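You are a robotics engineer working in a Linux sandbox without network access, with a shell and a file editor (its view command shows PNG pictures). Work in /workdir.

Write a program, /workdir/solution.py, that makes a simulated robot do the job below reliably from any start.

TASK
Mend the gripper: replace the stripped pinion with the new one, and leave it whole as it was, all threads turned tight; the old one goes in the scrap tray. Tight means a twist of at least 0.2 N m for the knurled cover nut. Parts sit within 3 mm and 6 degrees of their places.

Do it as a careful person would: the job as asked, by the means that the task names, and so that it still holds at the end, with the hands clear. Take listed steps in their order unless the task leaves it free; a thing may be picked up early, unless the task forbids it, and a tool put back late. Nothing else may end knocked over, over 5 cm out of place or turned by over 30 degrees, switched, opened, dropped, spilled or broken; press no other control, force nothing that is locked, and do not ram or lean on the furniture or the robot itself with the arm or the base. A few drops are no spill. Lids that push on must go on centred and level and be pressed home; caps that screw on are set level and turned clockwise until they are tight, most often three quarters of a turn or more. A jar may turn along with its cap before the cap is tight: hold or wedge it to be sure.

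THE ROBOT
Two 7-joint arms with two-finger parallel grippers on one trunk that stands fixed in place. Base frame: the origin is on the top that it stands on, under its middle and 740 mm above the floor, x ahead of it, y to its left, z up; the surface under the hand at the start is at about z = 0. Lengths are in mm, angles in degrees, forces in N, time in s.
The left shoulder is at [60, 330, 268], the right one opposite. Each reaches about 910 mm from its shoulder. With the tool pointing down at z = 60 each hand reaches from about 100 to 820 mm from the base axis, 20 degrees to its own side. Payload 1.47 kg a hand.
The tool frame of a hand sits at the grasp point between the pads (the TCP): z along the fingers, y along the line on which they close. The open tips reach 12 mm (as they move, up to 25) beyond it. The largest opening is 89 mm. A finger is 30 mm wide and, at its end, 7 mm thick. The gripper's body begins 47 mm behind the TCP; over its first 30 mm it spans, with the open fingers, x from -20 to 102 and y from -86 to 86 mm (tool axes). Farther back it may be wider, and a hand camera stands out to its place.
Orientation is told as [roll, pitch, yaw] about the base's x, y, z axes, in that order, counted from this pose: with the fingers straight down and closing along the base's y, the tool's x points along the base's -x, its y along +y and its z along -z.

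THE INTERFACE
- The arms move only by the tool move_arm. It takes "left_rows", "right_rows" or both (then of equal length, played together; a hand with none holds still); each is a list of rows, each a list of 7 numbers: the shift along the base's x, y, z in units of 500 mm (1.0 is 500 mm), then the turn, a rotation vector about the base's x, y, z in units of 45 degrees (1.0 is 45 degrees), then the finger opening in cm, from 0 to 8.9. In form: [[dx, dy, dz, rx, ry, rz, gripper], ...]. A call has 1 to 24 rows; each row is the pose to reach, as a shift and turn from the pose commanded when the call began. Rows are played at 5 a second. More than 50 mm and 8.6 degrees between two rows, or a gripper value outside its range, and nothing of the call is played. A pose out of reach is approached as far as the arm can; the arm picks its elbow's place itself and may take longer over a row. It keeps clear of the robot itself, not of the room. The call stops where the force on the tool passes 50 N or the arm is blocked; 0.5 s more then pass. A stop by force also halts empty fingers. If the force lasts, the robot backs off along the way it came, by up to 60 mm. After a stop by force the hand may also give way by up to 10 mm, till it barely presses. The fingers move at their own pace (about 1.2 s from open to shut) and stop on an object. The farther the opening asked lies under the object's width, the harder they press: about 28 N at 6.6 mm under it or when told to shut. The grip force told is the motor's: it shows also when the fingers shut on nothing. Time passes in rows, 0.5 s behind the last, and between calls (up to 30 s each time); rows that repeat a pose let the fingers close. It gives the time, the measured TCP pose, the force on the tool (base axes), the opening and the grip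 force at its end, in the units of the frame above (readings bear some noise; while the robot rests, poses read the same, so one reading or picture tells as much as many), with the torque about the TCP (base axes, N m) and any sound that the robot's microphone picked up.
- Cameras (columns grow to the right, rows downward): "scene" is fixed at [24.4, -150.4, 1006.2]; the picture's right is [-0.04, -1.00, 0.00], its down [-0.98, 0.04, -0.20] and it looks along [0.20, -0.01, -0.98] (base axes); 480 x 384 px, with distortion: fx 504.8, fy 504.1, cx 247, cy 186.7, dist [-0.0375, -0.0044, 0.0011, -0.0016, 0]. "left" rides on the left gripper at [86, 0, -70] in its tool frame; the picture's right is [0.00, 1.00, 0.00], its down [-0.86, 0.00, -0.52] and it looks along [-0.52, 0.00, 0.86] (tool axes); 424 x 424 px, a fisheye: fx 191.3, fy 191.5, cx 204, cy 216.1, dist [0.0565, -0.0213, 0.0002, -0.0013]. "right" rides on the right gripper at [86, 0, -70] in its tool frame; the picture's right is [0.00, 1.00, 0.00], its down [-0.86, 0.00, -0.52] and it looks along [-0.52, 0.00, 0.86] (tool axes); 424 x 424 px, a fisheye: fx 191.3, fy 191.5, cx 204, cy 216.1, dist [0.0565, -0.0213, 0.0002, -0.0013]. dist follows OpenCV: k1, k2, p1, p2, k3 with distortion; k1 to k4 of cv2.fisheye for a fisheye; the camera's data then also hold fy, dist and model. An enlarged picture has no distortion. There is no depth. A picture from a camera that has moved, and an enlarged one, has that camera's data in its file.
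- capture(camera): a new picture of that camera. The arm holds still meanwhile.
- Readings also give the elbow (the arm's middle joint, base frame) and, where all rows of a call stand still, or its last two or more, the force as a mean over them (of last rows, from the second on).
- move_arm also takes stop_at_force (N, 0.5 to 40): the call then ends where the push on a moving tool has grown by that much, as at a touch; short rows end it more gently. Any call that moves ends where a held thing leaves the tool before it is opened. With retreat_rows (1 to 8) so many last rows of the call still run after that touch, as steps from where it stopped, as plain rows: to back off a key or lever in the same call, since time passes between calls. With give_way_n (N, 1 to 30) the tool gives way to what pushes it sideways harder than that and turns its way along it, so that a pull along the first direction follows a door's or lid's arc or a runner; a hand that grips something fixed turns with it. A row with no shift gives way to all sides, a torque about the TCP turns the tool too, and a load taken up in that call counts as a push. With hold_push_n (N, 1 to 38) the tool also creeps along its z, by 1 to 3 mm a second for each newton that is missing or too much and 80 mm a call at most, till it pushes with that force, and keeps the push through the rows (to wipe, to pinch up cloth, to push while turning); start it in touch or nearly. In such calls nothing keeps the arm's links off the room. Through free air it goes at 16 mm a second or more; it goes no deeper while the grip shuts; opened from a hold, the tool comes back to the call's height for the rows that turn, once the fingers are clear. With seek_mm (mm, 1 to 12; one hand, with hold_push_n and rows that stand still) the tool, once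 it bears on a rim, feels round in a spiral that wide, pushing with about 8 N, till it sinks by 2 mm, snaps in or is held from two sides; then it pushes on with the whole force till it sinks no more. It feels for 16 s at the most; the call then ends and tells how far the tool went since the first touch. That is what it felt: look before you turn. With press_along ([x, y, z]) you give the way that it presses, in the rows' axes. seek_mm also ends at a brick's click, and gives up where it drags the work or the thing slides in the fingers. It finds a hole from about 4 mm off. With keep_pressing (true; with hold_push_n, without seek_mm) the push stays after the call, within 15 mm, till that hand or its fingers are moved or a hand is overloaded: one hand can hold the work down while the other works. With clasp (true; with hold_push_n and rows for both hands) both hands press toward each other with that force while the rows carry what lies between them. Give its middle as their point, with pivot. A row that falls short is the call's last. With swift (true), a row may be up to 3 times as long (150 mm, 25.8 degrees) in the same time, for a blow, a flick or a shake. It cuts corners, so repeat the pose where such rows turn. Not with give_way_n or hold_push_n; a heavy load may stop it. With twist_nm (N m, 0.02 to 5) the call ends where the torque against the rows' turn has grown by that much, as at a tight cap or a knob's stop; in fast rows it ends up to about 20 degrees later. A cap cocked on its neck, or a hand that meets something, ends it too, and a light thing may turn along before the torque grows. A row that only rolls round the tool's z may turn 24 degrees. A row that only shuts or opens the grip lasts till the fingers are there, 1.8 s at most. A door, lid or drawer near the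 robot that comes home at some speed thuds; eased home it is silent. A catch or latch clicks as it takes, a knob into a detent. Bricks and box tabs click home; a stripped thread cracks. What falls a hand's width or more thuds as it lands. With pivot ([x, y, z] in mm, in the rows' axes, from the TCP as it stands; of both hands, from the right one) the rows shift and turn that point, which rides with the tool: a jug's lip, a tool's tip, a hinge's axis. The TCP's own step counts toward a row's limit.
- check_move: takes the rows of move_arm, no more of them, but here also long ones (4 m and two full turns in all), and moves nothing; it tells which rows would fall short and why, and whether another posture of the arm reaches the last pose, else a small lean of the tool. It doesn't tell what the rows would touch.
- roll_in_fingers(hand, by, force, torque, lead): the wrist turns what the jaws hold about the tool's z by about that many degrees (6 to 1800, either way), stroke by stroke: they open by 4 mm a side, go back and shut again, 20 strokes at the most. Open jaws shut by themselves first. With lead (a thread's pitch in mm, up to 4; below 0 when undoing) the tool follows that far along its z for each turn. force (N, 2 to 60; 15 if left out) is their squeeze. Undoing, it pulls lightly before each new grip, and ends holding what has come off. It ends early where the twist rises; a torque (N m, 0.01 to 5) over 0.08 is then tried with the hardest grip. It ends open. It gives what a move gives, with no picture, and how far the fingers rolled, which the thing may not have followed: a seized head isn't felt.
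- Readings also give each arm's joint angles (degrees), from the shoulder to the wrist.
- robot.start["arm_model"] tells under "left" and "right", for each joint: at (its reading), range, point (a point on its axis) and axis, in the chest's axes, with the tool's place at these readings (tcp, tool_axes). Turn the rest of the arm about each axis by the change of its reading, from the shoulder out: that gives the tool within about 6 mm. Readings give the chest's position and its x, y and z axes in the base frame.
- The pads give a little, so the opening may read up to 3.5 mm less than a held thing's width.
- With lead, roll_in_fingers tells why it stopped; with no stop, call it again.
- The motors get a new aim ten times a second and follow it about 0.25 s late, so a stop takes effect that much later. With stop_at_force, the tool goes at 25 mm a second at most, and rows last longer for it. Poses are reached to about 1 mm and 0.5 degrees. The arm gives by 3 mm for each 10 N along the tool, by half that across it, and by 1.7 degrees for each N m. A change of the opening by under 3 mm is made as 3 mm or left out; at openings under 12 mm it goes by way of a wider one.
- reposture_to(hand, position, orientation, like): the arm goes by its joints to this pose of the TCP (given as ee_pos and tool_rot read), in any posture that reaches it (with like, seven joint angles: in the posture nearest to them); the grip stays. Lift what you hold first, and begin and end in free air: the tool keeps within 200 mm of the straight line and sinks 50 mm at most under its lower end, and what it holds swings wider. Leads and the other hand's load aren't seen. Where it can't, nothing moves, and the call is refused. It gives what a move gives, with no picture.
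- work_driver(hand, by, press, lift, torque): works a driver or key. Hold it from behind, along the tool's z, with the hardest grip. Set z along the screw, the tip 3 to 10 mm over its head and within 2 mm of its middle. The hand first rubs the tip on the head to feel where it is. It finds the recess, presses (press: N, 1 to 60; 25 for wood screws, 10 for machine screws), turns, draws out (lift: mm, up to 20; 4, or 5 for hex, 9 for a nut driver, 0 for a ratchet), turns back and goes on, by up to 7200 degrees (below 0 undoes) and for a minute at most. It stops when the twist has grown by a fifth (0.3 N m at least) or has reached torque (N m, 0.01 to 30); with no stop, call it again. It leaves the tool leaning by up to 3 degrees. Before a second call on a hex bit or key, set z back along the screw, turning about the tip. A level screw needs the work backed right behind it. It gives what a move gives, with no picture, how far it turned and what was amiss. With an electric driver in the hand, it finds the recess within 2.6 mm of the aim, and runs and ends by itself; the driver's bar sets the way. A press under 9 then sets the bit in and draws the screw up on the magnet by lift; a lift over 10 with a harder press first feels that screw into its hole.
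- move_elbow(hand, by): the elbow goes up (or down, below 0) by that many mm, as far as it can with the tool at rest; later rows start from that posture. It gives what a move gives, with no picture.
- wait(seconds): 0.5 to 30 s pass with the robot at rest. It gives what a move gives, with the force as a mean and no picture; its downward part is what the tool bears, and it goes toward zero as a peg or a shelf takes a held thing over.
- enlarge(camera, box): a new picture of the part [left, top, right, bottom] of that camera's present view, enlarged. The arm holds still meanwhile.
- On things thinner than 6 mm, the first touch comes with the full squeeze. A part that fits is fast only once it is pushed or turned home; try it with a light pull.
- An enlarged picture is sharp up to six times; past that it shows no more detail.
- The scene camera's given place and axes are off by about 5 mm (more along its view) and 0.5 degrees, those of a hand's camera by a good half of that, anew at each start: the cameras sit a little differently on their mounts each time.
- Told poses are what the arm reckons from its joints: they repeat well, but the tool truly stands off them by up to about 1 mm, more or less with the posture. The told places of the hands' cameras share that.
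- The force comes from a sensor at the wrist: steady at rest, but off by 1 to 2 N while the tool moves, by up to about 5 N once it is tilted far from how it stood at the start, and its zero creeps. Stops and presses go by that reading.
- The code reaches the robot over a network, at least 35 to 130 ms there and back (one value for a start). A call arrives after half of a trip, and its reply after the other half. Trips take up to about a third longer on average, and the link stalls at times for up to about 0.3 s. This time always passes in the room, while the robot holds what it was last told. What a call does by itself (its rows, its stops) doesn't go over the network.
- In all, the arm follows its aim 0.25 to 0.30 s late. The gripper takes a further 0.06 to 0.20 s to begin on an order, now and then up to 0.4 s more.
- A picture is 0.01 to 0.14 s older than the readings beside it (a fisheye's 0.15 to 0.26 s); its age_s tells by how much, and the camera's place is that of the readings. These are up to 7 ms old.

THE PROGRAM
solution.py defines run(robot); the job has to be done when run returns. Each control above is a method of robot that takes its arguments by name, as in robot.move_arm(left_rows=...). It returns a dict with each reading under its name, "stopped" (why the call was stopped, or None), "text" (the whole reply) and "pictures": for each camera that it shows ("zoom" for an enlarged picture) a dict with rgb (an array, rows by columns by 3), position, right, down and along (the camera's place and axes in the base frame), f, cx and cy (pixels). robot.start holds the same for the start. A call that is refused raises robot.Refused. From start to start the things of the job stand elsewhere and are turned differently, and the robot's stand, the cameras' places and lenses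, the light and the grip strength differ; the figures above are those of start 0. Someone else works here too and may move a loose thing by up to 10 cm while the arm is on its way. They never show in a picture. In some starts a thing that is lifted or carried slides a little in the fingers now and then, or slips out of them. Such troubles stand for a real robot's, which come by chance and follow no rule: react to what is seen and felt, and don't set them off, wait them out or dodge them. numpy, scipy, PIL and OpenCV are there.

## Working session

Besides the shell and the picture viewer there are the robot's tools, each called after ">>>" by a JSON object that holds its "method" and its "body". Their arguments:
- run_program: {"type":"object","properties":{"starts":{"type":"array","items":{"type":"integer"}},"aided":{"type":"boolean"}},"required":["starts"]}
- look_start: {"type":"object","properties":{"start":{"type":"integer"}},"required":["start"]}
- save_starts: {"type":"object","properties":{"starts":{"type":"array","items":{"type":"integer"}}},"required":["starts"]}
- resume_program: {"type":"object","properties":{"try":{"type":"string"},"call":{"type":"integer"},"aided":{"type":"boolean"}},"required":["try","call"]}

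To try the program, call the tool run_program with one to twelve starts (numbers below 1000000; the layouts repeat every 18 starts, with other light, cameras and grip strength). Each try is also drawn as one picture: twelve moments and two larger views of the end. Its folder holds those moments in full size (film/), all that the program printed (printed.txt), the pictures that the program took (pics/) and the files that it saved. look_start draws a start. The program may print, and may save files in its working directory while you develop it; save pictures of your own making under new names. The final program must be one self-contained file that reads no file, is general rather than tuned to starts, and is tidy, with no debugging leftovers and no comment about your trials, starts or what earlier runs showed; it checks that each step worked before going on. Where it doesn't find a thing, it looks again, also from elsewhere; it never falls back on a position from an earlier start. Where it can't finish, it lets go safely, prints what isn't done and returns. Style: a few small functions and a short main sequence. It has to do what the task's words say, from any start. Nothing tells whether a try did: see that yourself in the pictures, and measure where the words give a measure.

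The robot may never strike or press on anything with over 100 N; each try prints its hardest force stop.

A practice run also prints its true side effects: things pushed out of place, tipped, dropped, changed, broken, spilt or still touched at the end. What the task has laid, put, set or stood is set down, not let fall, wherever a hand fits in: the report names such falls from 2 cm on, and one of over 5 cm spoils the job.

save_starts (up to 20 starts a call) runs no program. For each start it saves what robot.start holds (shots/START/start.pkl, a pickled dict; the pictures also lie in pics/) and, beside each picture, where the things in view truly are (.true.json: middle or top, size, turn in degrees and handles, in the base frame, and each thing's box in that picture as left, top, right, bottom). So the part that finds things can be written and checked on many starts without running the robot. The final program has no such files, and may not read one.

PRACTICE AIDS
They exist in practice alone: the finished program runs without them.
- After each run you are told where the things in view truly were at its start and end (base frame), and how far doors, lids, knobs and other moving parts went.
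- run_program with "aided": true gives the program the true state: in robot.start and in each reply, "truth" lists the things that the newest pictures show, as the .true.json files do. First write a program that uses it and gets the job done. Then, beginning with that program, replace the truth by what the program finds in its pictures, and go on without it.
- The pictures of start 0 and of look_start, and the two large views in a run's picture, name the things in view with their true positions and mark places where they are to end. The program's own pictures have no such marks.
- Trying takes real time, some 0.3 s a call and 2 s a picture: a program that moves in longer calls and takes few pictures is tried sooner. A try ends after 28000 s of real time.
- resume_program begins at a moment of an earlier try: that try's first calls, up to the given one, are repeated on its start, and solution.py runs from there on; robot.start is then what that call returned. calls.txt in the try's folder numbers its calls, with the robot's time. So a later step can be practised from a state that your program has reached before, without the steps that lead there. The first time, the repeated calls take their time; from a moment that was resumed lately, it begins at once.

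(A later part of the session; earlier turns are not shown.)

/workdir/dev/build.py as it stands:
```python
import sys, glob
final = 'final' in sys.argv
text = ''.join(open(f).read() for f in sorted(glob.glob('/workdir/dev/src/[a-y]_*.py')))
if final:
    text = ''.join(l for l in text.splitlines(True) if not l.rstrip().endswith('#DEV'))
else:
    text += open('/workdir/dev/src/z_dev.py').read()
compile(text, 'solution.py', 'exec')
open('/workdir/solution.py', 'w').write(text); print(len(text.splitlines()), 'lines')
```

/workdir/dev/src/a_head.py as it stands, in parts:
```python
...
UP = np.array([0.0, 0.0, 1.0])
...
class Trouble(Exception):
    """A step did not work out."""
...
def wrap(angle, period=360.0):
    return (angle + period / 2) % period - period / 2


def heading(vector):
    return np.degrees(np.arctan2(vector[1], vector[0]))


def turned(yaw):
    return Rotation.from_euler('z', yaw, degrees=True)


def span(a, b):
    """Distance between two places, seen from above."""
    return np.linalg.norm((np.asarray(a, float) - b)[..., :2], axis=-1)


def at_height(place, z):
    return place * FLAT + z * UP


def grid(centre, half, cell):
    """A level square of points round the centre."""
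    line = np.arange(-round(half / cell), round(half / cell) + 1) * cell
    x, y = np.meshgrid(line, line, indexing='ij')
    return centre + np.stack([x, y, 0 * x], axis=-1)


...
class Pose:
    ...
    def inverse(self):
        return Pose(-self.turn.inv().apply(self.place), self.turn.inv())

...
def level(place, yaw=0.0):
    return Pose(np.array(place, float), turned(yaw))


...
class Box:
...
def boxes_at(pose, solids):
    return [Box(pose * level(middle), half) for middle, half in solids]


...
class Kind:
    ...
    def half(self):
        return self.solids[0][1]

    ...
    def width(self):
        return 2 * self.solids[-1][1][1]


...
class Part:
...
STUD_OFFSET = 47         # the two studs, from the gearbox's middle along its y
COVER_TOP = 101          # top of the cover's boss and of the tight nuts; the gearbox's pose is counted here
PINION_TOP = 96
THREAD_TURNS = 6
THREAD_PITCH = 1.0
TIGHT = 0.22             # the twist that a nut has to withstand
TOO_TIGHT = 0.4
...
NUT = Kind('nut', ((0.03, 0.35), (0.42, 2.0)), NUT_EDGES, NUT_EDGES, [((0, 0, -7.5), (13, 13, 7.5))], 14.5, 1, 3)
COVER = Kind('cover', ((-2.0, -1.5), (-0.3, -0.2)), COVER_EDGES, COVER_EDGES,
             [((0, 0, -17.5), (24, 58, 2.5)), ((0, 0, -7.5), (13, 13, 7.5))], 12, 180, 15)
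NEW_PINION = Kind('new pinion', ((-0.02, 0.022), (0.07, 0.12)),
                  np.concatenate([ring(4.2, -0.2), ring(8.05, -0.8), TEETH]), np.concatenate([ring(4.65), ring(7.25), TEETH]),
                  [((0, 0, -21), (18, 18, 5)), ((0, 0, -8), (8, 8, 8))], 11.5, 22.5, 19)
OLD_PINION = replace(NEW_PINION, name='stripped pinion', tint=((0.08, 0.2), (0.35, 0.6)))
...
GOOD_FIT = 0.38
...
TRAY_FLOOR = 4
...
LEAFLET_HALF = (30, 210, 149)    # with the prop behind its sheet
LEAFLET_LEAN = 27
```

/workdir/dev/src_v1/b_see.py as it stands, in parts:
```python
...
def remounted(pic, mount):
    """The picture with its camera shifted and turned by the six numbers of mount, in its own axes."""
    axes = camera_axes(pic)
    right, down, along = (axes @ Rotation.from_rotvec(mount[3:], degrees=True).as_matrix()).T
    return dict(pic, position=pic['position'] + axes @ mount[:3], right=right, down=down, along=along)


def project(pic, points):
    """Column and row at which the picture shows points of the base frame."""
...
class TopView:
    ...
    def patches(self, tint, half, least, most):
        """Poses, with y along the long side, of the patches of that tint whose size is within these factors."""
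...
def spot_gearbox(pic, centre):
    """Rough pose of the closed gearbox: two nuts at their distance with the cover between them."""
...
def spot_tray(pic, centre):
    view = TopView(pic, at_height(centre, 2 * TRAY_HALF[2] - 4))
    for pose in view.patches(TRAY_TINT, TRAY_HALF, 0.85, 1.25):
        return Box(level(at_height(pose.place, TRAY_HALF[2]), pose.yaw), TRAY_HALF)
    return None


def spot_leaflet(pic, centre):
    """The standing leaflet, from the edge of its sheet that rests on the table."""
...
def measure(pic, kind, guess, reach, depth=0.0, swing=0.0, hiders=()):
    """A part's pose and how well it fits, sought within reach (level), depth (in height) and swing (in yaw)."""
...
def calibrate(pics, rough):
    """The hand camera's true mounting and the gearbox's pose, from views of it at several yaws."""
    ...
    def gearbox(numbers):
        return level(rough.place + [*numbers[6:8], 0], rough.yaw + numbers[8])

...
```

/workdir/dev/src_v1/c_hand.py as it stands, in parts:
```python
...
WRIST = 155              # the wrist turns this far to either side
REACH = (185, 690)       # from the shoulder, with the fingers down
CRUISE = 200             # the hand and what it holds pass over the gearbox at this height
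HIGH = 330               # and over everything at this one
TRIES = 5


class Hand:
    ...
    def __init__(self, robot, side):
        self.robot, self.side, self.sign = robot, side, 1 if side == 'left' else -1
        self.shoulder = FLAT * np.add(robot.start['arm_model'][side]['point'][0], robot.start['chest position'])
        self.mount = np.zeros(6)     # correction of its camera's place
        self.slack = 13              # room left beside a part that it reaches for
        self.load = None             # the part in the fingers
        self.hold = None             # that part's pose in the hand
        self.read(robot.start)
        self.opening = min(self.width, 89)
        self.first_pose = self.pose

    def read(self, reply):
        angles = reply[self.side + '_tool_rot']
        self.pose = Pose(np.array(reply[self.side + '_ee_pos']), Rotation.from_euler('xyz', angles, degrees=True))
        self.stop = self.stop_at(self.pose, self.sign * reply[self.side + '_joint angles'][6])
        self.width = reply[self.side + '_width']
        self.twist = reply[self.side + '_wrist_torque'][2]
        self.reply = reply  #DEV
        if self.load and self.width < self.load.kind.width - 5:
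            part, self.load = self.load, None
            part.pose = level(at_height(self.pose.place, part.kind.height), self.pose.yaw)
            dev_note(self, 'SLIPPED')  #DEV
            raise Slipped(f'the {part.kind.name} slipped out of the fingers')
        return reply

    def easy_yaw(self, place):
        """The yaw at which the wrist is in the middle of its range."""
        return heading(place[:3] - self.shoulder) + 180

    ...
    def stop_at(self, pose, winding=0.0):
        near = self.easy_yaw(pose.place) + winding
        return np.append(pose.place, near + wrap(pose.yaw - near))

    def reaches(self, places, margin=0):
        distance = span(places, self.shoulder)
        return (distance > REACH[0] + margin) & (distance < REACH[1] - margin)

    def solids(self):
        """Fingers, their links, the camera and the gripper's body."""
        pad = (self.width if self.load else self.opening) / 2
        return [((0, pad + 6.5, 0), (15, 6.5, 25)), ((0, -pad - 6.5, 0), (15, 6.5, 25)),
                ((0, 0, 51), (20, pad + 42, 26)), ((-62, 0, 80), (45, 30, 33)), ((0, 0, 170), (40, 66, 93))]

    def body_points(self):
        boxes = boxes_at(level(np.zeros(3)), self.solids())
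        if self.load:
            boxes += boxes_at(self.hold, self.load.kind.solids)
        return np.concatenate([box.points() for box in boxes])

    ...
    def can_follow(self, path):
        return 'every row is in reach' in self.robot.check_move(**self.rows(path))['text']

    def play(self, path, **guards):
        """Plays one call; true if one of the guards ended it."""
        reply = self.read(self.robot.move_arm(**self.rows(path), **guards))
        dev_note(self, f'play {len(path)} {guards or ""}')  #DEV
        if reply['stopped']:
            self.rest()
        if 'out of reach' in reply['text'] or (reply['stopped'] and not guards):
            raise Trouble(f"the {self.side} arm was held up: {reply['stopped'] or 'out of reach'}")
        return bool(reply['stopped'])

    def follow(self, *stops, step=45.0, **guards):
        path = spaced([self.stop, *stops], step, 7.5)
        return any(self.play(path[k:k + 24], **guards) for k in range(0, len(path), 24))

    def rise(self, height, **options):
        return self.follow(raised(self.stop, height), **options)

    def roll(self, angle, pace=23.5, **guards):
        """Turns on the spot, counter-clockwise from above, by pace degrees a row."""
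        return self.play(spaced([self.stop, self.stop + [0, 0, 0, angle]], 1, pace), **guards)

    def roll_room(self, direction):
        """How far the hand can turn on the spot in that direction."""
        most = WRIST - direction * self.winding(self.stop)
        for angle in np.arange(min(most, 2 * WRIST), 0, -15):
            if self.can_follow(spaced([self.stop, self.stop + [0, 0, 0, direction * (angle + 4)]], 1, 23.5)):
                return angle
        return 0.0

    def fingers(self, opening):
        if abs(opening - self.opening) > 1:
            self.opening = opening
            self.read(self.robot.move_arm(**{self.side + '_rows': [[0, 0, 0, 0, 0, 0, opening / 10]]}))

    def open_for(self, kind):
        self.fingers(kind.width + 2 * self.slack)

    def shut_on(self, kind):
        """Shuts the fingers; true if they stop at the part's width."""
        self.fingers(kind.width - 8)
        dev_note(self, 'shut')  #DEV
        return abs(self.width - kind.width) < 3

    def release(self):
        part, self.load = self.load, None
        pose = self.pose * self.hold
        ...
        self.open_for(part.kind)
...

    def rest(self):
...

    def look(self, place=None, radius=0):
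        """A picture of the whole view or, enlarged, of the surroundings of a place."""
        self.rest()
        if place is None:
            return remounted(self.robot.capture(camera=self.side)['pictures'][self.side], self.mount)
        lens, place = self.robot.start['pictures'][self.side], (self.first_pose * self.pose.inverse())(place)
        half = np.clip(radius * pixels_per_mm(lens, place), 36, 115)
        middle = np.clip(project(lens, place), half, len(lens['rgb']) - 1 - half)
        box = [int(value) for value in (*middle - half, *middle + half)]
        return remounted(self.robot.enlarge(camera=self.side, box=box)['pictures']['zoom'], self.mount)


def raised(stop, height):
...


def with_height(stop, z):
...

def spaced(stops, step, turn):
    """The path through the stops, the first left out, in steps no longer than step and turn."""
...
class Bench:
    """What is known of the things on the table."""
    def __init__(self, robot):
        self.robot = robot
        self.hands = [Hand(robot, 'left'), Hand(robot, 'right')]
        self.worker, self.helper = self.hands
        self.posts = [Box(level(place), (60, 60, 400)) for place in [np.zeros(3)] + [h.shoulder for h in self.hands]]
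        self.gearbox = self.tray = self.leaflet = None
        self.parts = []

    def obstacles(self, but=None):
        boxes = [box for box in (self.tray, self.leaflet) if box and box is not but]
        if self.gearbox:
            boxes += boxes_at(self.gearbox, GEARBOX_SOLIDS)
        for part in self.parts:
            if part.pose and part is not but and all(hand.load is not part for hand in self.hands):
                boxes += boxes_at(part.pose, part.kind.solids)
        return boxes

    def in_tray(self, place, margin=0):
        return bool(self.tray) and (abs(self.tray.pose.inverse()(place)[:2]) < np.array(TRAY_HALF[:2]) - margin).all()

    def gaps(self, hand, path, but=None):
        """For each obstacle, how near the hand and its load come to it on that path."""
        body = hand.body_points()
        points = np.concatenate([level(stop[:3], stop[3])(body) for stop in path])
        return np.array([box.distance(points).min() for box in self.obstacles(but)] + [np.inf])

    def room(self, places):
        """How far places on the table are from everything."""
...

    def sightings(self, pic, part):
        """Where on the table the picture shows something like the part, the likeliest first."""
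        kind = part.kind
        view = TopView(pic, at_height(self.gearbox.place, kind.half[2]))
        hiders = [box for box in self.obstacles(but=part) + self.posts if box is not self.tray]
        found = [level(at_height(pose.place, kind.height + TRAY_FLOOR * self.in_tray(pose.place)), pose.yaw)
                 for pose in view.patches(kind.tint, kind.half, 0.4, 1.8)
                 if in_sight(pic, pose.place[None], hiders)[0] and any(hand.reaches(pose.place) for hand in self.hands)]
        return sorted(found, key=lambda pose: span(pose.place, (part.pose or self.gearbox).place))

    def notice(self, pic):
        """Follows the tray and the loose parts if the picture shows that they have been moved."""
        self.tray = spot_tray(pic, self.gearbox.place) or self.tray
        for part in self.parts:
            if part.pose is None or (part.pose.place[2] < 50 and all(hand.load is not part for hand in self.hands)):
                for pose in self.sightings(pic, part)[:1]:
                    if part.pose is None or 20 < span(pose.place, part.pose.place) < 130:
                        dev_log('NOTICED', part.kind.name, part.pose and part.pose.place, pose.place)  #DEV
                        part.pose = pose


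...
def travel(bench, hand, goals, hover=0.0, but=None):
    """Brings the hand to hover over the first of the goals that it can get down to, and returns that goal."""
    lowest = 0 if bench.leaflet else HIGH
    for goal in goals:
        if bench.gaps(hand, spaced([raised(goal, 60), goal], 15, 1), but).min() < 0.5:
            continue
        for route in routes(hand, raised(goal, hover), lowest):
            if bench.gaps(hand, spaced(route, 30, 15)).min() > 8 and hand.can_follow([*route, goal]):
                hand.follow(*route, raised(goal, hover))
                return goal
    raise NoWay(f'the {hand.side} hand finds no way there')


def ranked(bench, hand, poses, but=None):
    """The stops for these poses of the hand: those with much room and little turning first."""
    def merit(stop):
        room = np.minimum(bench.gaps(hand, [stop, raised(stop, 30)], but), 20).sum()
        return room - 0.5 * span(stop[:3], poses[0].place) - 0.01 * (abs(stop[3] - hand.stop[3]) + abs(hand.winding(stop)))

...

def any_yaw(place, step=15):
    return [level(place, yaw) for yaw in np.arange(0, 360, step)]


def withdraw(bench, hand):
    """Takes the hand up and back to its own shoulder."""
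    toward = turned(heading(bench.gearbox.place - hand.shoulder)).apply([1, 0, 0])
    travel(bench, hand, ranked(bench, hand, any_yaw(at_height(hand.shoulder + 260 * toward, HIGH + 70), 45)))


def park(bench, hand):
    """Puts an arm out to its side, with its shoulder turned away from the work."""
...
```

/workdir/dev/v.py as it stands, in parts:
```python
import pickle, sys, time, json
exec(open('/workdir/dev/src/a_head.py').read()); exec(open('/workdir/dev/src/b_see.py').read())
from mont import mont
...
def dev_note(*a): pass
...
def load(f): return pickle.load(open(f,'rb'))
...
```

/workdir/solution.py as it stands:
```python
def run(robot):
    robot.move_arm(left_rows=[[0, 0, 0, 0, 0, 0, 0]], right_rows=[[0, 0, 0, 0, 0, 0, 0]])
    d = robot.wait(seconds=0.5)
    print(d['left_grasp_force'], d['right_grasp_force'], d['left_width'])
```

```bash
cd /workdir/dev; python3 - <<'EOF'
def sub(path, old, new):
    s = open(path).read()
    assert s.count(old) == 1, (path, s.count(old), old[:70])
    open(path, 'w').write(s.replace(old, new))
C='src/c_hand.py'
sub(C, '''REACH = (185, 690)       # from the shoulder, with the fingers down
''', '''REACH = (175, 690)       # from the shoulder, with the fingers down
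STRETCH = 380            # nearer than this to the shoulder, the elbow swings out backward
''')
sub(C, "        self.reply = reply  #DEV\n", "")
sub(C, '''            part.pose = level(at_height(self.pose.place, part.kind.height), self.pose.yaw)
            dev_note(self, 'SLIPPED')  #DEV
''', '''            below = level(at_height(self.pose.place, part.kind.height), (self.pose * self.hold).yaw)
            part.pose = part.seat if span(self.pose.place, part.seat.place) < 15 else below
            dev_log('SLIPPED', part.kind.name, self.stop)  #DEV
''')
sub(C, '''        """Fingers, their links, the camera and the gripper's body."""''', '''        """Fingers, their links, the camera, its counterpart and the gripper's body."""''')
sub(C, '''                ((0, 0, 51), (20, pad + 42, 26)), ((-62, 0, 80), (45, 30, 33)), ((0, 0, 170), (40, 66, 93))]''',
 '''                ((0, 0, 51), (20, pad + 42, 26)), ((-62, 0, 80), (45, 30, 33)), ((45, 0, 125), (20, 25, 30)),
                ((0, 0, 170), (40, 66, 93))]''')
sub(C, '''    def body_points(self):
        boxes = boxes_at(level(np.zeros(3)), self.solids())
        if self.load:''', '''    def body_points(self, with_load):
        boxes = boxes_at(level(np.zeros(3)), self.solids())
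        if self.load and with_load:''')
sub(C, "        dev_note(self, f'play {len(path)} {guards or \"\"}')  #DEV\n", "")
sub(C, '''        """Shuts the fingers; true if they stop at the part's width."""
        self.fingers(kind.width - 8)
        dev_note(self, 'shut')  #DEV
''', '''        """Shuts the fingers as hard as they go; true if they stop at the part's width."""
        self.fingers(0)
''')
sub(C, '''        self.gearbox = self.tray = self.leaflet = None
        self.parts = []

    def obstacles(self, but=None):
        boxes = [box for box in (self.tray, self.leaflet) if box and box is not but]
''', '''        self.gearbox = self.tray = self.leaflet = None
        self.parts = []

    def backdrop(self):
        """All that lies behind the leaflet, where a wall may be."""
        depth = self.gearbox.inverse()(self.leaflet.pose.place)[1]
        return Box(self.gearbox * level([0, depth + np.sign(depth) * (LEAFLET_DEPTH + 500), 0]), (2000, 500, 2000))

    def obstacles(self, but=None):
        boxes = [self.tray] if self.tray and self.tray is not but else []
        if self.leaflet:
            boxes += [self.leaflet, self.backdrop()]
''')
sub(C, '''    def gaps(self, hand, path, but=None):
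        """For each obstacle, how near the hand and its load come to it on that path."""
        body = hand.body_points()''', '''    def gaps(self, hand, path, but=None, with_load=True):
        """For each obstacle, how near the hand and its load come to it on that path."""
        body = hand.body_points(with_load)''')
sub(C, '''    def sightings(self, pic, part):
        """Where on the table the picture shows something like the part, the likeliest first."""''',
 '''    def sightings(self, pic, part, least=0.4):
        """Where on the table the picture shows something like the part, or that share of it, the likeliest first."""''')
sub(C, "view.patches(kind.tint, kind.half, 0.4, 1.8)", "view.patches(kind.tint, kind.half, least, 1.8)")
sub(C, "for pose in self.sightings(pic, part)[:1]:", "for pose in self.sightings(pic, part, 0.85 if part.pose else 0.4)[:1]:")
sub(C, '''            if bench.gaps(hand, spaced(route, 30, 15)).min() > 8 and hand.can_follow([*route, goal]):''',
 '''            clear = bench.gaps(hand, spaced(route, 30, 15)) > np.clip(bench.gaps(hand, route[:1]) - 2, 0.5, 8)
            if clear.all() and hand.can_follow([*route, goal]):''')
sub(C, "- 0.01 * (abs(stop[3] - hand.stop[3]) + abs(hand.winding(stop)))", "- 0.01 * abs(stop[3] - hand.stop[3]) - 0.015 * abs(hand.winding(stop))")
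sub(C, '''def any_yaw(place, step=15):
    return [level(place, yaw) for yaw in np.arange(0, 360, step)]


def withdraw(bench, hand):
    """Takes the hand up and back to its own shoulder."""
    toward = turned(heading(bench.gearbox.place - hand.shoulder)).apply([1, 0, 0])
    travel(bench, hand, ranked(bench, hand, any_yaw(at_height(hand.shoulder + 260 * toward, HIGH + 70), 45)))
''', '''def any_yaw(place, step=15, first=0):
    return [level(place, first + yaw) for yaw in np.arange(0, 360, step)]


def withdraw(bench, hand):
    """Takes the hand up and away from the gearbox, to its own side."""
    bearing = heading(bench.gearbox.place - hand.shoulder)
    places = [hand.shoulder + turned(bearing + hand.sign * aside).apply([STRETCH, 0, HIGH + 70]) for aside in (25, 10)]
    travel(bench, hand, chain.from_iterable(ranked(bench, hand, any_yaw(place, 45)) for place in places))
''')
sub('src/a_head.py', "LEAFLET_LEAN = 27\n", "LEAFLET_LEAN = 27\nLEAFLET_DEPTH = 90               # how far its prop reaches back from its middle\n")
EOF
cat > src/d_job.py <<'EOF'
# ---------------------------------------------------------------- looking round

def overviews(bench, hand, centre):
    """Pictures from high up: from over the centre first, then from places round it."""
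    for shift in ([0, 0, 0], [0, -170, 0], [0, 170, 0], [150, -170, 0], [150, 170, 0], [-100, 0, 0]):
        poses = [level(at_height(centre + shift, z), yaw) * level([ahead, 0, 0])
                 for yaw, ahead, z in product((0, 45, -45, 90, -90), (86, 0), (HIGH + 50, HIGH))]
        stops = [hand.stop_at(pose) for pose in poses if STRETCH - 30 < span(pose.place, hand.shoulder) < REACH[1]]
        try:
            travel(bench, hand, [stop for stop in stops if abs(hand.winding(stop)) < WRIST])
        except NoWay:
            continue
        yield hand.look()


def find_gearbox(bench):
    """Its rough pose: from the first pictures, or else from new ones."""
    ahead = np.array([300.0, 0, 0])
    first = bench.robot.start['pictures']
    for pic in chain((first[name] for name in ('left', 'right', 'scene')),
                     *(overviews(bench, hand, ahead + [0, 150 * hand.sign, 0]) for hand in bench.hands)):
        pose = spot_gearbox(pic, ahead)
        if pose:
            return pose
    raise Trouble('the gripper to be mended is not to be seen')


def calibration_views(bench, hand):
    pics = []
    for winding, height in ((-110, 40), (-35, 0), (40, 30), (115, 0)):
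        place = at_height(bench.gearbox.place, CRUISE + height)
        try:
            travel(bench, hand, [np.append(place, hand.easy_yaw(place) + winding + off) for off in (0, 20, -20, 40)])
        except NoWay:
            continue
        pics.append(hand.look(bench.gearbox.place, 75))
    return pics


def survey(bench):
    """Finds everything, chooses the arm that does the work and calibrates its camera."""
    for hand in bench.hands:
        hand.follow(with_height(hand.stop, HIGH + 70))
    bench.gearbox = find_gearbox(bench)
    if not bench.worker.reaches(bench.gearbox.place, STUD_OFFSET):
        bench.worker, bench.helper = bench.helper, bench.worker
    hand = bench.worker
    park(bench, bench.helper)
    for overview in overviews(bench, hand, bench.gearbox.place):
        bench.gearbox = spot_gearbox(overview, bench.gearbox.place) or bench.gearbox
        bench.leaflet = spot_leaflet(overview, bench.gearbox.place) or bench.leaflet
        bench.notice(overview)
        if bench.tray and bench.leaflet:
            break
    if not bench.tray:
        raise Trouble('the scrap tray is not to be seen')
    hand.fingers(60)
    hand.mount, bench.gearbox = calibrate(calibration_views(bench, hand), bench.gearbox)
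    hand.slack = 5
    dev_log('CAL', hand.mount, bench.gearbox.place, bench.gearbox.yaw, 'tray', bench.tray.pose.place, 'leaflet', bench.leaflet and bench.leaflet.pose.place)  #DEV
    bench.list_parts()
    bench.notice(remounted(overview, hand.mount))


def sees(hand, part, reach):
    """Looks closely at where the part should be; true, and its pose is taken, if it is there."""
    kind = part.kind
    pic = hand.look(part.pose.place - kind.height / 2 * UP, kind.half[1] + reach + 8)
    pose, score = measure(pic, kind, part.pose, reach, swing=min(kind.period / 2, 11.25))
    if score > GOOD_FIT:
        part.pose = pose
    return score > GOOD_FIT


def sits_at(hand, part, place, tolerance):
    """Looks closely at the part on the gearbox; true if it is within the tolerance of that place."""
    pic = hand.look(place, part.kind.half[1] + 16)
    pose, score = measure(pic, part.kind, level(place, part.pose.yaw), 4, depth=14, swing=min(part.kind.period / 2, 6))
    if score > GOOD_FIT:
        part.pose = pose
    sight = (place - pic['position']) / np.linalg.norm(place - pic['position'])
    across, along = np.linalg.norm(np.cross(pose.place - place, sight)), (pose.place - place) @ sight
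    dev_log('SITS', part.kind.name, 'across', across, 'along', along)  #DEV
    if score < GOOD_FIT or across > tolerance or abs(along) > 5:
        return False
    part.pose = level(place, pose.yaw)
    return True


def guesses(bench, hand, part):
    """Where to look for a part: where it was, then wherever a wider view shows something like it."""
    centre = bench.gearbox.place
    if part.pose:
        centre = part.pose.place
        yield part.pose
    for pic in chain(overviews(bench, hand, centre), overviews(bench, hand, bench.gearbox.place)):
        bench.notice(pic)
        yield from bench.sightings(pic, part)[:2]


# ---------------------------------------------------------------- handling

def grips(bench, hand, part):
    """The stops at which the hand can take the part, the best first: the cover lengthwise if there is room."""
    def stops(step, backs):
        poses = any_yaw(part.pose.place + part.kind.grip * UP, step, part.pose.yaw)
        return ranked(bench, hand, [pose * level([back, 0, 0]) for back in backs for pose in poses], but=part)

    if part is bench.cover:
        yield from stops(180, [0])
    yield from stops(7.5, [0, -6] if part is bench.new else [0])


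def reach_for(bench, hand, part):
    """Brings the open fingers round the part; false if it is not where it was thought to be."""
    hand.open_for(part.kind)
    travel(bench, hand, (with_height(stop, CRUISE) for stop in grips(bench, hand, part)))
    if not sees(hand, part, 16):
        return False
    seen = part.pose
    goal = travel(bench, hand, grips(bench, hand, part), hover=50, but=part)
    if not sees(hand, part, 5):
        return False
    goal = goal + [*(part.pose.place - seen.place), 0]
    hand.follow(raised(goal, 30))
    if hand.follow(goal, step=4, stop_at_force=6):
        hand.rise(40)
        return False
    return True


def lift(hand, part):
    """Draws the gripped part straight up; false if a light pull does not free it."""
    hold = hand.pose.inverse() * part.pose
    hand.load, hand.hold = part, level(hold.place * [1, 0, 1], wrap(hold.yaw, part.kind.period))
    start = hand.stop
    if hand.rise(part.kind.entry + 4, step=1.5, stop_at_force=8):
        hand.follow(start)
        hand.load = None
        return False
    hand.rise(15)
    return True


def take(bench, hand, part):
    """Finds the part and picks it up. What lies out of the hand's reach, the other arm brings nearer."""
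    for guess in guesses(bench, hand, part):
        part.pose = guess
        if hand is bench.worker and not hand.reaches(guess.place):
            with_helper(bench, part, set_between)
        for _ in range(2):
            if not reach_for(bench, hand, part):
                break
            if hand.shut_on(part.kind) and lift(hand, part):
                return
    raise Trouble(f'the {part.kind.name} could not be picked up')


def carry(bench, hand, part, deliver):
    """Takes the part and delivers it, taking it up again as often as it gets lost on the way."""
    for _ in range(TRIES):
        try:
            if hand.load is not part:
                take(bench, hand, part)
            if deliver(bench, hand):
                return
        except Slipped as slip:
            print(slip)
    raise Trouble(f'the {part.kind.name} could not be brought to its place')


def with_helper(bench, part, deliver):
    withdraw(bench, bench.worker)
    carry(bench, bench.helper, part, deliver)
    withdraw(bench, bench.helper)
    park(bench, bench.helper)


def placings(bench, hand, poses, but=None):
    """The stops that bring the held part into one of the poses, the best first."""
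    return ranked(bench, hand, [pose * hand.hold.inverse() for pose in poses], but)


def hover_over(bench, hand, spots, but=None):
    """Brings the held part over the first of the spots on which it can be stood, and returns the stop for that."""
    kind = hand.load.kind
    stops = (placings(bench, hand, any_yaw(spot + kind.height * UP), but)[:6] for spot in spots)
    return travel(bench, hand, chain.from_iterable(stops), CRUISE - kind.height - kind.grip, but)


def set_down(hand, goal):
    """Lowers the held part until it touches and lets go; true if it is then seen standing there."""
    top = goal[2] + hand.hold.place[2]
    hand.follow(raised(goal, 16))
    if not hand.follow(raised(goal, -8), step=1.5, stop_at_force=3):
        raise Trouble(f'the {hand.load.kind.name} does not come to stand')
    part = hand.release()
    part.pose = level(at_height(part.pose.place, top), part.pose.yaw)
    hand.rise(50)
    return sees(hand, part, 10)


def free_spots(bench, hands):
    """Places on the table that these hands reach with ease, with much room and near the gearbox, the best first."""
    spots = grid(at_height(bench.gearbox.place, 0), 400, 20).reshape(-1, 3)
    spots = spots[(spots[:, 0] > 90) & np.all([hand.reaches(spots, 35) for hand in hands], axis=0)]
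    cramped = sum(np.maximum(STRETCH - span(spots, hand.shoulder), 0) for hand in hands)
    merit = np.minimum(bench.room(spots), 110) - 0.1 * span(spots, bench.gearbox.place) - 0.2 * cramped
    return spots[np.argsort(-merit)[:80:8]]


def set_aside(bench, hand, hands=None):
    for _ in range(TRIES):
        goal = hover_over(bench, hand, free_spots(bench, hands or [hand]))
        bench.notice(hand.look())
        if bench.gaps(hand, [goal]).min() > 0:
            return set_down(hand, goal)
    raise Trouble(f'there is no room for the {hand.load.kind.name}')


def set_between(bench, hand):
    return set_aside(bench, hand, bench.hands)


def to_tray(bench, hand):
    for _ in range(TRIES):
        spots = [at_height(bench.tray.pose([x, y, 0]), TRAY_FLOOR) for x, y in product((0, 15, -15), (0, 30, -30))]
        goal = hover_over(bench, hand, [spot for spot in spots if hand.reaches(spot)], but=bench.tray)
        bench.tray = spot_tray(hand.look(), goal[:3]) or bench.tray
        if bench.in_tray(goal[:3], 26):
            return set_down(hand, goal)
    raise Trouble('the scrap tray is not to be found')


def see_hold(hand):
    """Measures how the part lies in the fingers; false if it does not show upright."""
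    kind, guess = hand.load.kind, hand.pose * hand.hold
    pic = hand.look(guess.place - kind.height / 2 * UP, kind.half[1] + 14)
    pose, score = measure(pic, replace(kind, outline=kind.shaded), guess, 4, depth=8, swing=4 * (kind is COVER),
                          hiders=boxes_at(hand.pose, hand.solids()[:2]))
    dev_log('HOLD', hand.hold.place, hand.hold.yaw, '->', (hand.pose.inverse() * pose).place, (hand.pose.inverse() * pose).yaw)  #DEV
    if score > GOOD_FIT:
        hold = hand.pose.inverse() * pose
        hand.hold = level(hold.place, hold.yaw)
    return score > GOOD_FIT


def feel_home(hand, seat):
    """Lowers the held part until it touches; true if it is then down on the seat."""
    entry = hand.load.kind.entry
    goal = hand.stop_at(seat * hand.hold.inverse(), hand.winding(hand.stop))
    hand.follow(raised(goal, entry + 8))
    hand.follow(raised(goal, entry + 3))
    touched = hand.follow(raised(goal, -5), step=1.2, stop_at_force=5)
    dev_log('SEAT', hand.load.kind.name, 'touched', touched, 'off', hand.stop - goal)  #DEV
    return touched and hand.stop[2] - goal[2] < max(2.2, entry / 5)


def to_seat(bench, hand):
    """Puts the held part onto its shaft or studs, feeling round if it does not go down; true if it sits there."""
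    part, kind = hand.load, hand.load.kind
    stops = placings(bench, hand, any_yaw(part.seat.place, max(kind.period, 15), part.seat.yaw))
    hovers = [raised(stop, kind.entry + 16) for stop in stops if bench.gaps(hand, [stop], with_load=False).min() > 0]
    if hovers:
        hover = travel(bench, hand, hovers)
        seat = level(part.seat.place, (level(hover[:3], hover[3]) * hand.hold).yaw)
        for x, y, yaw in FEELING:
            if not see_hold(hand):
                break
            if feel_home(hand, seat * level([x, y, 0], yaw * (kind is NEW_PINION))):
                hand.release()
                hand.rise(50)
                return sits_at(hand, part, seat.place, 2.0)
            hand.follow(with_height(hand.stop, hover[2]), step=8)
    set_aside(bench, hand)
    return False


FEELING = [(0, 0, 0), (0, 0, 3), (0.8, 0, -3), (-0.8, 0, 6), (0, 0.8, -6), (0, -0.8, 10)]


# ---------------------------------------------------------------- the nuts

def new_grip(hand, nut, turns, direction):
    """Grips the nut, so many turns up its thread, wound back for a stroke in that direction; returns its length."""
    top = at_height(nut.seat.place, COVER_TOP + THREAD_PITCH * np.clip(turns, 0, THREAD_TURNS))
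    nut.pose = level(top)
    hand.open_for(NUT)
    hand.roll(-direction * hand.roll_room(-direction))
    hand.follow(np.append(top + NUT.grip * UP, hand.stop[3]))
    stroke = hand.roll_room(direction)
    if not hand.shut_on(NUT) or stroke < 150:
        raise Trouble('the nut cannot be turned')
    return stroke


def unscrew(bench, nut):
    """Turns the nut until a light pull lifts it, and keeps it in the fingers."""
    hand, turns = bench.worker, 0.0
    if not any(reach_for(bench, hand, nut) for _ in range(TRIES)):
        raise Trouble('the nut cannot be gripped')
    for _ in range(STROKES):
        stroke = new_grip(hand, nut, turns, 1)
        hand.roll(stroke)
        turns += stroke / 360
        nut.pose = level(hand.pose.place - NUT.grip * UP)
        if turns > THREAD_TURNS - 0.1 and lift(hand, nut):
            return
    raise Trouble('the nut does not come off')


def withstands_twist(hand):
    """Tightens the gripped nut till the pads slip, grips it anew and tries whether it holds against a tight twist."""
    hand.roll(-min(90, hand.roll_room(-1)), pace=12, twist_nm=TOO_TIGHT)
    hand.open_for(NUT)
    hand.rest()
    idle = hand.twist
    hand.shut_on(NUT)
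    hand.rest()
    return hand.roll(-min(45, hand.roll_room(-1)), pace=4, twist_nm=max(TIGHT + idle - hand.twist, 0.1))


def screw_down(bench, nut):
    """Turns the nut, which rests on its stud, until it is tight; false if it does not take the thread."""
    hand, turns, bears = bench.worker, THREAD_TURNS, False
    for _ in range(STROKES):
        stroke = new_grip(hand, nut, turns, -1)
        if bears and withstands_twist(hand):
            dev_log('TIGHT', turns)  #DEV
            return True
        if not bears:
            hand.rise(-THREAD_PITCH)
            start = hand.stop[3]
            bears = hand.roll(-stroke, twist_nm=0.13)
            turns -= (start - hand.stop[3]) / 360
            dev_log('TURNS', turns, bears)  #DEV
        if turns < -1.5:
            return False
    raise Trouble('the nut does not withstand a tight twist')


def fit_nut(bench, nut):
    hand = bench.worker
    for _ in range(TRIES):
        carry(bench, hand, nut, to_seat)
        if reach_for(bench, hand, nut) and screw_down(bench, nut):
            hand.open_for(NUT)
            hand.rise(50)
            if not sits_at(hand, nut, at_height(nut.seat.place, COVER_TOP), 1.2):
                raise Trouble('the nut is stuck before it bears on the cover')
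            return
    raise Trouble('the nut does not take its thread')


# ---------------------------------------------------------------- the job

def take_off_nuts(bench):
    for nut in bench.nuts:
        try:
            unscrew(bench, nut)
        except Slipped as slip:
            print(slip)
        carry(bench, bench.worker, nut, set_aside)


def take_off_cover(bench):
    carry(bench, bench.worker, bench.cover, set_aside)


def scrap_old_pinion(bench):
    try:
        carry(bench, bench.worker, bench.old, to_tray)
    except NoWay:
        carry(bench, bench.worker, bench.old, set_between)
        with_helper(bench, bench.old, to_tray)


def fit_new_pinion(bench):
    carry(bench, bench.worker, bench.new, to_seat)


def fit_cover(bench):
    carry(bench, bench.worker, bench.cover, to_seat)


def fit_nuts(bench):
    for nut in bench.nuts:
        fit_nut(bench, nut)


def let_go(bench):
    """Sets down whatever is still held and takes the hands away."""
    for hand in bench.hands:
        try:
            if hand.load:
                set_aside(bench, hand)
            if hand is bench.worker and bench.gearbox:
                hand.fingers(max(hand.opening, NUT.width + 10))
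                withdraw(bench, hand)
        except (Trouble, bench.robot.Refused) as trouble:
            print(f'The {hand.side} hand could not be taken away: {trouble}')


def run(robot):
    robot = DevRobot(robot)  #DEV
    bench = Bench(robot)
    steps = [survey, take_off_nuts, take_off_cover, scrap_old_pinion, fit_new_pinion, fit_cover, fit_nuts]
    try:
        while steps:
            dev_log('==== STEP', steps[0].__name__)  #DEV
            steps[0](bench)
            steps.pop(0)
    except (Trouble, robot.Refused) as trouble:
        dev_trace()  #DEV
        print(f'Stopped: {trouble}. Not done:', ', '.join(step.__name__.replace('_', ' ') for step in steps))
    let_go(bench)
EOF
python3 - <<'EOF'
def sub(path, old, new):
    s = open(path).read()
    assert s.count(old) == 1, (path, s.count(old), old[:70])
    open(path, 'w').write(s.replace(old, new))
C='/workdir/dev/src/c_hand.py'
sub(C, "TRIES = 5\n", "TRIES = 5\nSTROKES = 16             # of the wrist on one nut, at the most\n")
sub(C, '''    def backdrop(self):''', '''    def list_parts(self):
        tight = [self.gearbox * level([0, y, 0]) for y in (STUD_OFFSET, -STUD_OFFSET)]
        shaft = self.gearbox * level((PINION_TOP - COVER_TOP) * UP)
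        self.nuts = [Part(NUT, pose * level(THREAD_TURNS * THREAD_PITCH * UP), pose) for pose in tight]
        self.cover = Part(COVER, self.gearbox, self.gearbox)
        self.old, self.new = Part(OLD_PINION, shaft, shaft), Part(NEW_PINION, shaft, None)
        self.parts = [*self.nuts, self.cover, self.old, self.new]

    def backdrop(self):''')
EOF
cat > src/z_dev.py <<'EOF'

import pickle, traceback, time
np.set_printoptions(precision=2, suppress=True, linewidth=200)
_LOG = open('log.txt', 'w'); _N = [0]; _TRUTH = [None]
DEV_LIMIT = 1400
class Watchdog(BaseException):
    pass
def dev_log(*a):
    print(*[round(float(x), 2) if isinstance(x, (float, np.floating)) else x for x in a], file=_LOG, flush=True)
def dev_trace():
    dev_log(traceback.format_exc())
class DevRobot:
    def __init__(self, robot):
        self._r, self.start, self.Refused, self._n, self._t0 = robot, robot.start, robot.Refused, 0, robot.start['t']
    def __getattr__(self, name):
        def call(**kw):
            self._n += 1
            d = getattr(self._r, name)(**kw)
            if 'truth' in d and name in ('capture', 'enlarge'): _TRUTH[0] = d['truth']
            if name == 'capture':
                pickle.dump(d['pictures'], open(f'wide{self._n:04d}.pkl', 'wb'))
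            if name == 'check_move':
                if 'every row is in reach' not in d['text']: dev_log(f'  [{self._n} check]', d['text'][:200].replace('\n', ' '))
            elif name in ('move_arm', 'reposture_to'):
                s = kw.get('hand') or ('left' if 'left_rows' in kw else 'right')
                extra = [l[:150] for l in d['text'].split('\n') if l and not l.startswith(('t:', 'left_', 'right_', 'chest', 'hardest press', 'stops so far')) and 'allow a turn' not in l]
                rows = kw.get(s + '_rows', [[0] * 7]); g = {k: round(v, 2) for k, v in kw.items() if k in ('twist_nm', 'stop_at_force')}
                dev_log(f"  [{self._n} {s[0]} n{len(rows)} o{rows[-1][6] * 10:.0f} {g or ''}] t={d['t']} {d[s+'_ee_pos']} r={d[s+'_tool_rot']} w={d[s+'_width']} g={d[s+'_grasp_force']} F={d[s+'_contact_force']} Tz={d[s+'_wrist_torque'][2]} j7={d[s+'_joint angles'][6]} E={[round(v) for v in d[s+'_elbow']]}", *extra)
            if d.get('t', 0) - self._t0 > DEV_LIMIT or self._n > 1.3 * DEV_LIMIT:
                dev_trace(); raise Watchdog()
            return d
        return call
def dev_truth(kind, pose):
    tr = _TRUTH[0]
    if not tr: return ''
    things = tr if isinstance(tr, list) else [t for v in tr.values() for t in (v['things'] if isinstance(v, dict) else v)]
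    word = {'nut': 'cover nut', 'cover': 'gear cover', 'closed gearbox': 'gear cover'}.get(kind.name, kind.name)
    like = [t for t in things if word in t['name'] and 'centre' in t]
    if not like: return 'TRUE -'
    t = min(like, key=lambda t: span(t['centre'], pose.place))
    return f"TRUE {t['centre'][:2]} top {t['foot_top_z'][1]} yaw {t['yaw']} tilt {t['tilt']}"
def dev_fit(pic, kind, guess, pose, score, outline, options):
    _N[0] += 1; name = f"fit{_N[0]:03d}"
    dev_log('FIT', name, kind.name, 'guess', guess.place, guess.yaw, '->', pose.place, pose.yaw, 'score', score, dev_truth(kind, pose))
    flat = lambda p: (p.place, p.turn.as_quat())
    options = dict(options, hiders=[(flat(b.pose), b.half) for b in options.get('hiders', ())])
    pickle.dump(dict(pic=pic, kind=kind.name, guess=flat(guess), pose=flat(pose), options=options), open(name + '.pkl', 'wb'))
    im = pic['rgb'][:, :, ::-1].copy()
    for p in project(pic, pose(outline[:, 0])):
        if np.isfinite(p).all() and abs(p).max() < 2000: cv2.circle(im, tuple(int(v) for v in p * 16), 12, (0, 0, 255), -1, cv2.LINE_AA, 4)
    cv2.putText(im, f'{kind.name} {score:.2f}', (3, 30), 0, 0.5, (0, 255, 255), 1)
    cv2.imwrite(name + '.jpg', im)
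EOF
python3 build.py; python3 -m pyflakes /workdir/solution.py 2>&1 | head; df -h /workdir | tail -1; du -sh /workdir/runs
```

```text
1162 lines
python3.13: No module named pyflakes
/dev/vda        252G  1.9G   80G   3% /
517M	/workdir/runs
```

```bash
cd /workdir/dev; python3 - <<'EOF'
def sub(path, old, new):
    s = open(path).read()
    assert s.count(old) == 1, (path, s.count(old), old[:70])
    open(path, 'w').write(s.replace(old, new))
def between(path, a, b, new):
    s = open(path).read(); i = s.index(a); j = s.index(b, i)
    open(path, 'w').write(s[:i] + new + s[j:])
D='src/d_job.py'
sub(D, '''    if hand.rise(part.kind.entry + 4, step=1.5, stop_at_force=8):
        hand.follow(start)
        hand.load = None
        return False
    hand.rise(15)
    return True
''', '''    if hand.rise(7, step=1.2, stop_at_force=8) or hand.rise(part.kind.entry + 8, step=4, stop_at_force=12):
        hand.follow(start, step=4, stop_at_force=12)
        hand.load = None
    return hand.load is part
''')
sub(D, "def sits_at(hand, part, place, tolerance):\n    \"\"\"Looks closely at the part on the gearbox; true if it is within the tolerance of that place.\"\"\"",
       "def sits_at(hand, part, place):\n    \"\"\"Lets go of the part and looks closely at it; true if it sits at that place on the gearbox.\"\"\"\n    hand.open_for(part.kind)\n    hand.rise(50)")
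sub(D, "across > tolerance or", "across > 2 or")
sub(D, '''                hand.release()
                hand.rise(50)
                return sits_at(hand, part, seat.place, 2.0)''', '''                return sits_at(hand, hand.release(), seat.place)''')
sub(D, '''

FEELING = [(0, 0, 0), (0, 0, 3), (0.8, 0, -3), (-0.8, 0, 6), (0, 0.8, -6), (0, -0.8, 10)]
''', '')
sub(D, '''# ---------------------------------------------------------------- handling
''', '''# ---------------------------------------------------------------- handling

FEELING = [(0, 0, 0), (0, 0, 3), (0.8, 0, -3), (-0.8, 0, 6), (0, 0.8, -6), (0, -0.8, 10)]    # x, y and yaw of each try

''')
between(D, "def withstands_twist", "# ---------------------------------------------------------------- the job", '''def run_down(hand, nut):
    """Turns the nut, which rests on its stud, until it bears on the cover; false if it does not take the thread."""
    turns = THREAD_TURNS
    for _ in range(STROKES):
        stroke = new_grip(hand, nut, turns, -1)
        hand.rise(-THREAD_PITCH)
        if hand.roll(-stroke, twist_nm=0.13):
            dev_log('BEARS in the stroke from', turns)  #DEV
            return True
        turns -= stroke / 360
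        if turns < -2:
            break
    return False


def tighten(hand, nut):
    """Turns the nut until the pads slip, then grips it anew; true if it withstands a tight twist."""
    new_grip(hand, nut, 0, -1)
    hand.roll(-90, pace=12, twist_nm=TOO_TIGHT)
    hand.open_for(NUT)
    hand.rest()
    idle = hand.twist
    hand.shut_on(NUT)
    hand.rest()
    dev_log('TWIST idle', idle, 'gripped', hand.twist)  #DEV
    return hand.roll(-48, pace=4, twist_nm=max(TIGHT + idle - hand.twist, 0.1))


def fit_nut(bench, nut):
    """Puts the nut on and screws it down; true if it ends on the cover and tight."""
    hand = bench.worker
    for _ in range(TRIES):
        carry(bench, hand, nut, to_seat)
        if reach_for(bench, hand, nut) and run_down(hand, nut):
            tight = any(tighten(hand, nut) for _ in range(TRIES))
            if sits_at(hand, nut, at_height(nut.seat.place, COVER_TOP)):
                return tight
            unscrew(bench, nut)
    return False


''')
sub(D, '''    for nut in bench.nuts:
        fit_nut(bench, nut)
''', '''    if not all([fit_nut(bench, nut) for nut in bench.nuts]):
        raise Trouble('a nut does not get tight')


def check_tray(bench):
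    withdraw(bench, bench.worker)
    bench.notice(bench.worker.look())
    if not bench.in_tray(bench.old.pose.place):
        scrap_old_pinion(bench)
''')
sub(D, "fit_cover, fit_nuts]", "fit_cover, fit_nuts, check_tray]")
EOF
python3 build.py
```

```text
1165 lines
```

>>> {"method": "run_program", "body": {"starts": [0,10,4,2], "aided": true}}

```text
start 0: the program ran to its end; ended at 655 s after 1018 calls; force stops 0; side effects: gr nut1 is still touched; picture: runs/016_start0/film.png
truly, at the start (base frame, mm): gripper jaw middle [298.0, -152.0, 105.0], turned -90.0 degrees; gripper jaw middle [312.0, -208.0, 105.0], turned 90.0 degrees; new pinion middle [329.0, -365.0, 13.0], turned 102.0 degrees; gear cover middle [305.0, -180.0, 91.0], turned -90.0 degrees; knurled cover nut middle [258.0, -180.0, 93.0], turned -90.0 degrees; knurled cover nut middle [352.0, -180.0, 93.0], turned -90.0 degrees; stripped pinion middle [305.0, -180.0, 83.0], turned -90.0 degrees; scrap top [227.0, -1.0, 4.0], turned -79.0 degrees; leaflet middle [520.0, -124.0, 133.0], turned -90.0 degrees; scrap tray middle [227.0, -1.0, 14.0], turned -79.0 degrees
truly, at the end (base frame, mm): gripper jaw middle [298.0, -152.0, 105.0], turned -90.0 degrees; gripper jaw middle [312.0, -208.0, 105.0], turned 90.0 degrees; new pinion middle [305.0, -180.0, 83.0], turned 20.0 degrees; gear cover middle [305.0, -179.0, 91.0], turned -90.0 degrees; knurled cover nut middle [258.0, -180.0, 93.0], turned -2.0 degrees; knurled cover nut middle [384.0, -123.0, 119.0], turned 16.0 degrees; stripped pinion middle [231.0, -1.0, 17.0], turned -128.0 degrees; scrap top [227.0, -1.0, 4.0], turned -79.0 degrees; leaflet middle [520.0, -124.0, 133.0], turned -90.0 degrees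; scrap tray middle [227.0, -1.0, 14.0], turned -79.0 degrees
Stopped: the left arm was held up: out of reach. Not done: fit nuts, check tray
The left hand could not be taken away: the left hand finds no way there

start 10: the program ran to its end; ended at 996 s after 799 calls; force stops 0; side effects: none; picture: runs/016_start10/film.png
truly, at the start (base frame, mm): gripper jaw middle [283.0, -74.0, 105.0], turned -45.0 degrees; gripper jaw middle [333.0, -103.0, 105.0], turned 135.0 degrees; new pinion middle [289.0, -204.0, 13.0], turned -40.0 degrees; gear cover middle [308.0, -88.0, 91.0], turned -45.0 degrees; knurled cover nut middle [274.0, -122.0, 93.0], turned -45.0 degrees; knurled cover nut middle [341.0, -55.0, 93.0], turned -45.0 degrees; stripped pinion middle [308.0, -88.0, 83.0], turned -45.0 degrees; scrap top [174.0, 135.0, 4.0], turned -22.0 degrees; leaflet middle [552.0, 27.0, 133.0], turned -40.0 degrees
truly, at the end (base frame, mm): gripper jaw middle [282.0, -74.0, 105.0], turned -45.0 degrees; gripper jaw middle [333.0, -103.0, 105.0], turned 135.0 degrees; new pinion middle [308.0, -88.0, 83.0], turned -93.0 degrees; gear cover middle [308.0, -88.0, 91.0], turned -46.0 degrees; knurled cover nut middle [274.0, -122.0, 93.0], turned -96.0 degrees; knurled cover nut middle [341.0, -55.0, 93.0], turned 63.0 degrees; stripped pinion middle [174.0, 133.0, 17.0], turned -53.0 degrees; scrap top [174.0, 135.0, 4.0], turned -22.0 degrees; leaflet middle [552.0, 27.0, 133.0], turned -40.0 degrees; scrap tray middle [174.0, 135.0, 14.0], turned -22.0 degrees

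start 4: the program ran to its end; ended at 785 s after 782 calls; force stops 0; side effects: none; picture: runs/016_start4/film.png
truly, at the start (base frame, mm): gripper jaw middle [198.0, -202.0, 105.0], turned -90.0 degrees; gripper jaw middle [212.0, -258.0, 105.0], turned 90.0 degrees; new pinion middle [404.0, -409.0, 13.0], turned -155.0 degrees; gear cover middle [205.0, -230.0, 91.0], turned -90.0 degrees; knurled cover nut middle [158.0, -230.0, 93.0], turned -90.0 degrees; knurled cover nut middle [252.0, -230.0, 93.0], turned -90.0 degrees; stripped pinion middle [205.0, -230.0, 83.0], turned -90.0 degrees; scrap top [136.0, -84.0, 4.0], turned -74.0 degrees; leaflet middle [480.0, -136.0, 133.0], turned -85.0 degrees
truly, at the end (base frame, mm): gripper jaw middle [198.0, -202.0, 105.0], turned -90.0 degrees; gripper jaw middle [212.0, -258.0, 105.0], turned 90.0 degrees; new pinion middle [327.0, -150.0, 13.0], turned -128.0 degrees; gear cover middle [326.0, 169.0, 10.0], turned -30.0 degrees; knurled cover nut middle [264.0, 30.0, 8.0], turned -54.0 degrees; knurled cover nut middle [285.0, -70.0, 8.0], turned 135.0 degrees; stripped pinion middle [142.0, -84.0, 17.0], turned 143.0 degrees; scrap top [136.0, -84.0, 4.0], turned -74.0 degrees; leaflet middle [480.0, -136.0, 133.0], turned -85.0 degrees; scrap tray middle [136.0, -84.0, 14.0], turned -74.0 degrees
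Stopped: the new pinion could not be brought to its place. Not done: fit new pinion, fit cover, fit nuts, check tray

start 2: the program ran to its end; ended at 693 s after 561 calls; force stops 0; side effects: none; picture: runs/016_start2/film.png
truly, at the start (base frame, mm): gripper jaw middle [298.0, -52.0, 105.0], turned -90.0 degrees; gripper jaw middle [312.0, -108.0, 105.0], turned 90.0 degrees; new pinion middle [189.0, -214.0, 13.0], turned 69.0 degrees; gear cover middle [305.0, -80.0, 91.0], turned -90.0 degrees; knurled cover nut middle [258.0, -80.0, 93.0], turned -90.0 degrees; knurled cover nut middle [352.0, -80.0, 93.0], turned -90.0 degrees; stripped pinion middle [305.0, -80.0, 83.0], turned -90.0 degrees; scrap top [228.0, 182.0, 4.0], turned -69.0 degrees; leaflet middle [559.0, -22.0, 133.0], turned -87.0 degrees; scrap tray middle [228.0, 182.0, 14.0], turned -69.0 degrees
truly, at the end (base frame, mm): gripper jaw middle [298.0, -52.0, 105.0], turned -90.0 degrees; gripper jaw middle [312.0, -108.0, 105.0], turned 90.0 degrees; new pinion middle [186.0, -202.0, 13.0], turned 67.0 degrees; gear cover middle [446.0, 300.0, 10.0], turned -15.0 degrees; knurled cover nut middle [145.0, -99.0, 8.0], turned 113.0 degrees; knurled cover nut middle [285.0, -279.0, 8.0], turned 120.0 degrees; stripped pinion middle [235.0, 184.0, 17.0], turned -67.0 degrees; scrap top [228.0, 182.0, 4.0], turned -69.0 degrees; leaflet middle [559.0, -22.0, 133.0], turned -87.0 degrees; scrap tray middle [228.0, 182.0, 14.0], turned -69.0 degrees
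Stopped: the new pinion could not be brought to its place. Not done: fit new pinion, fit cover, fit nuts, check tray
```

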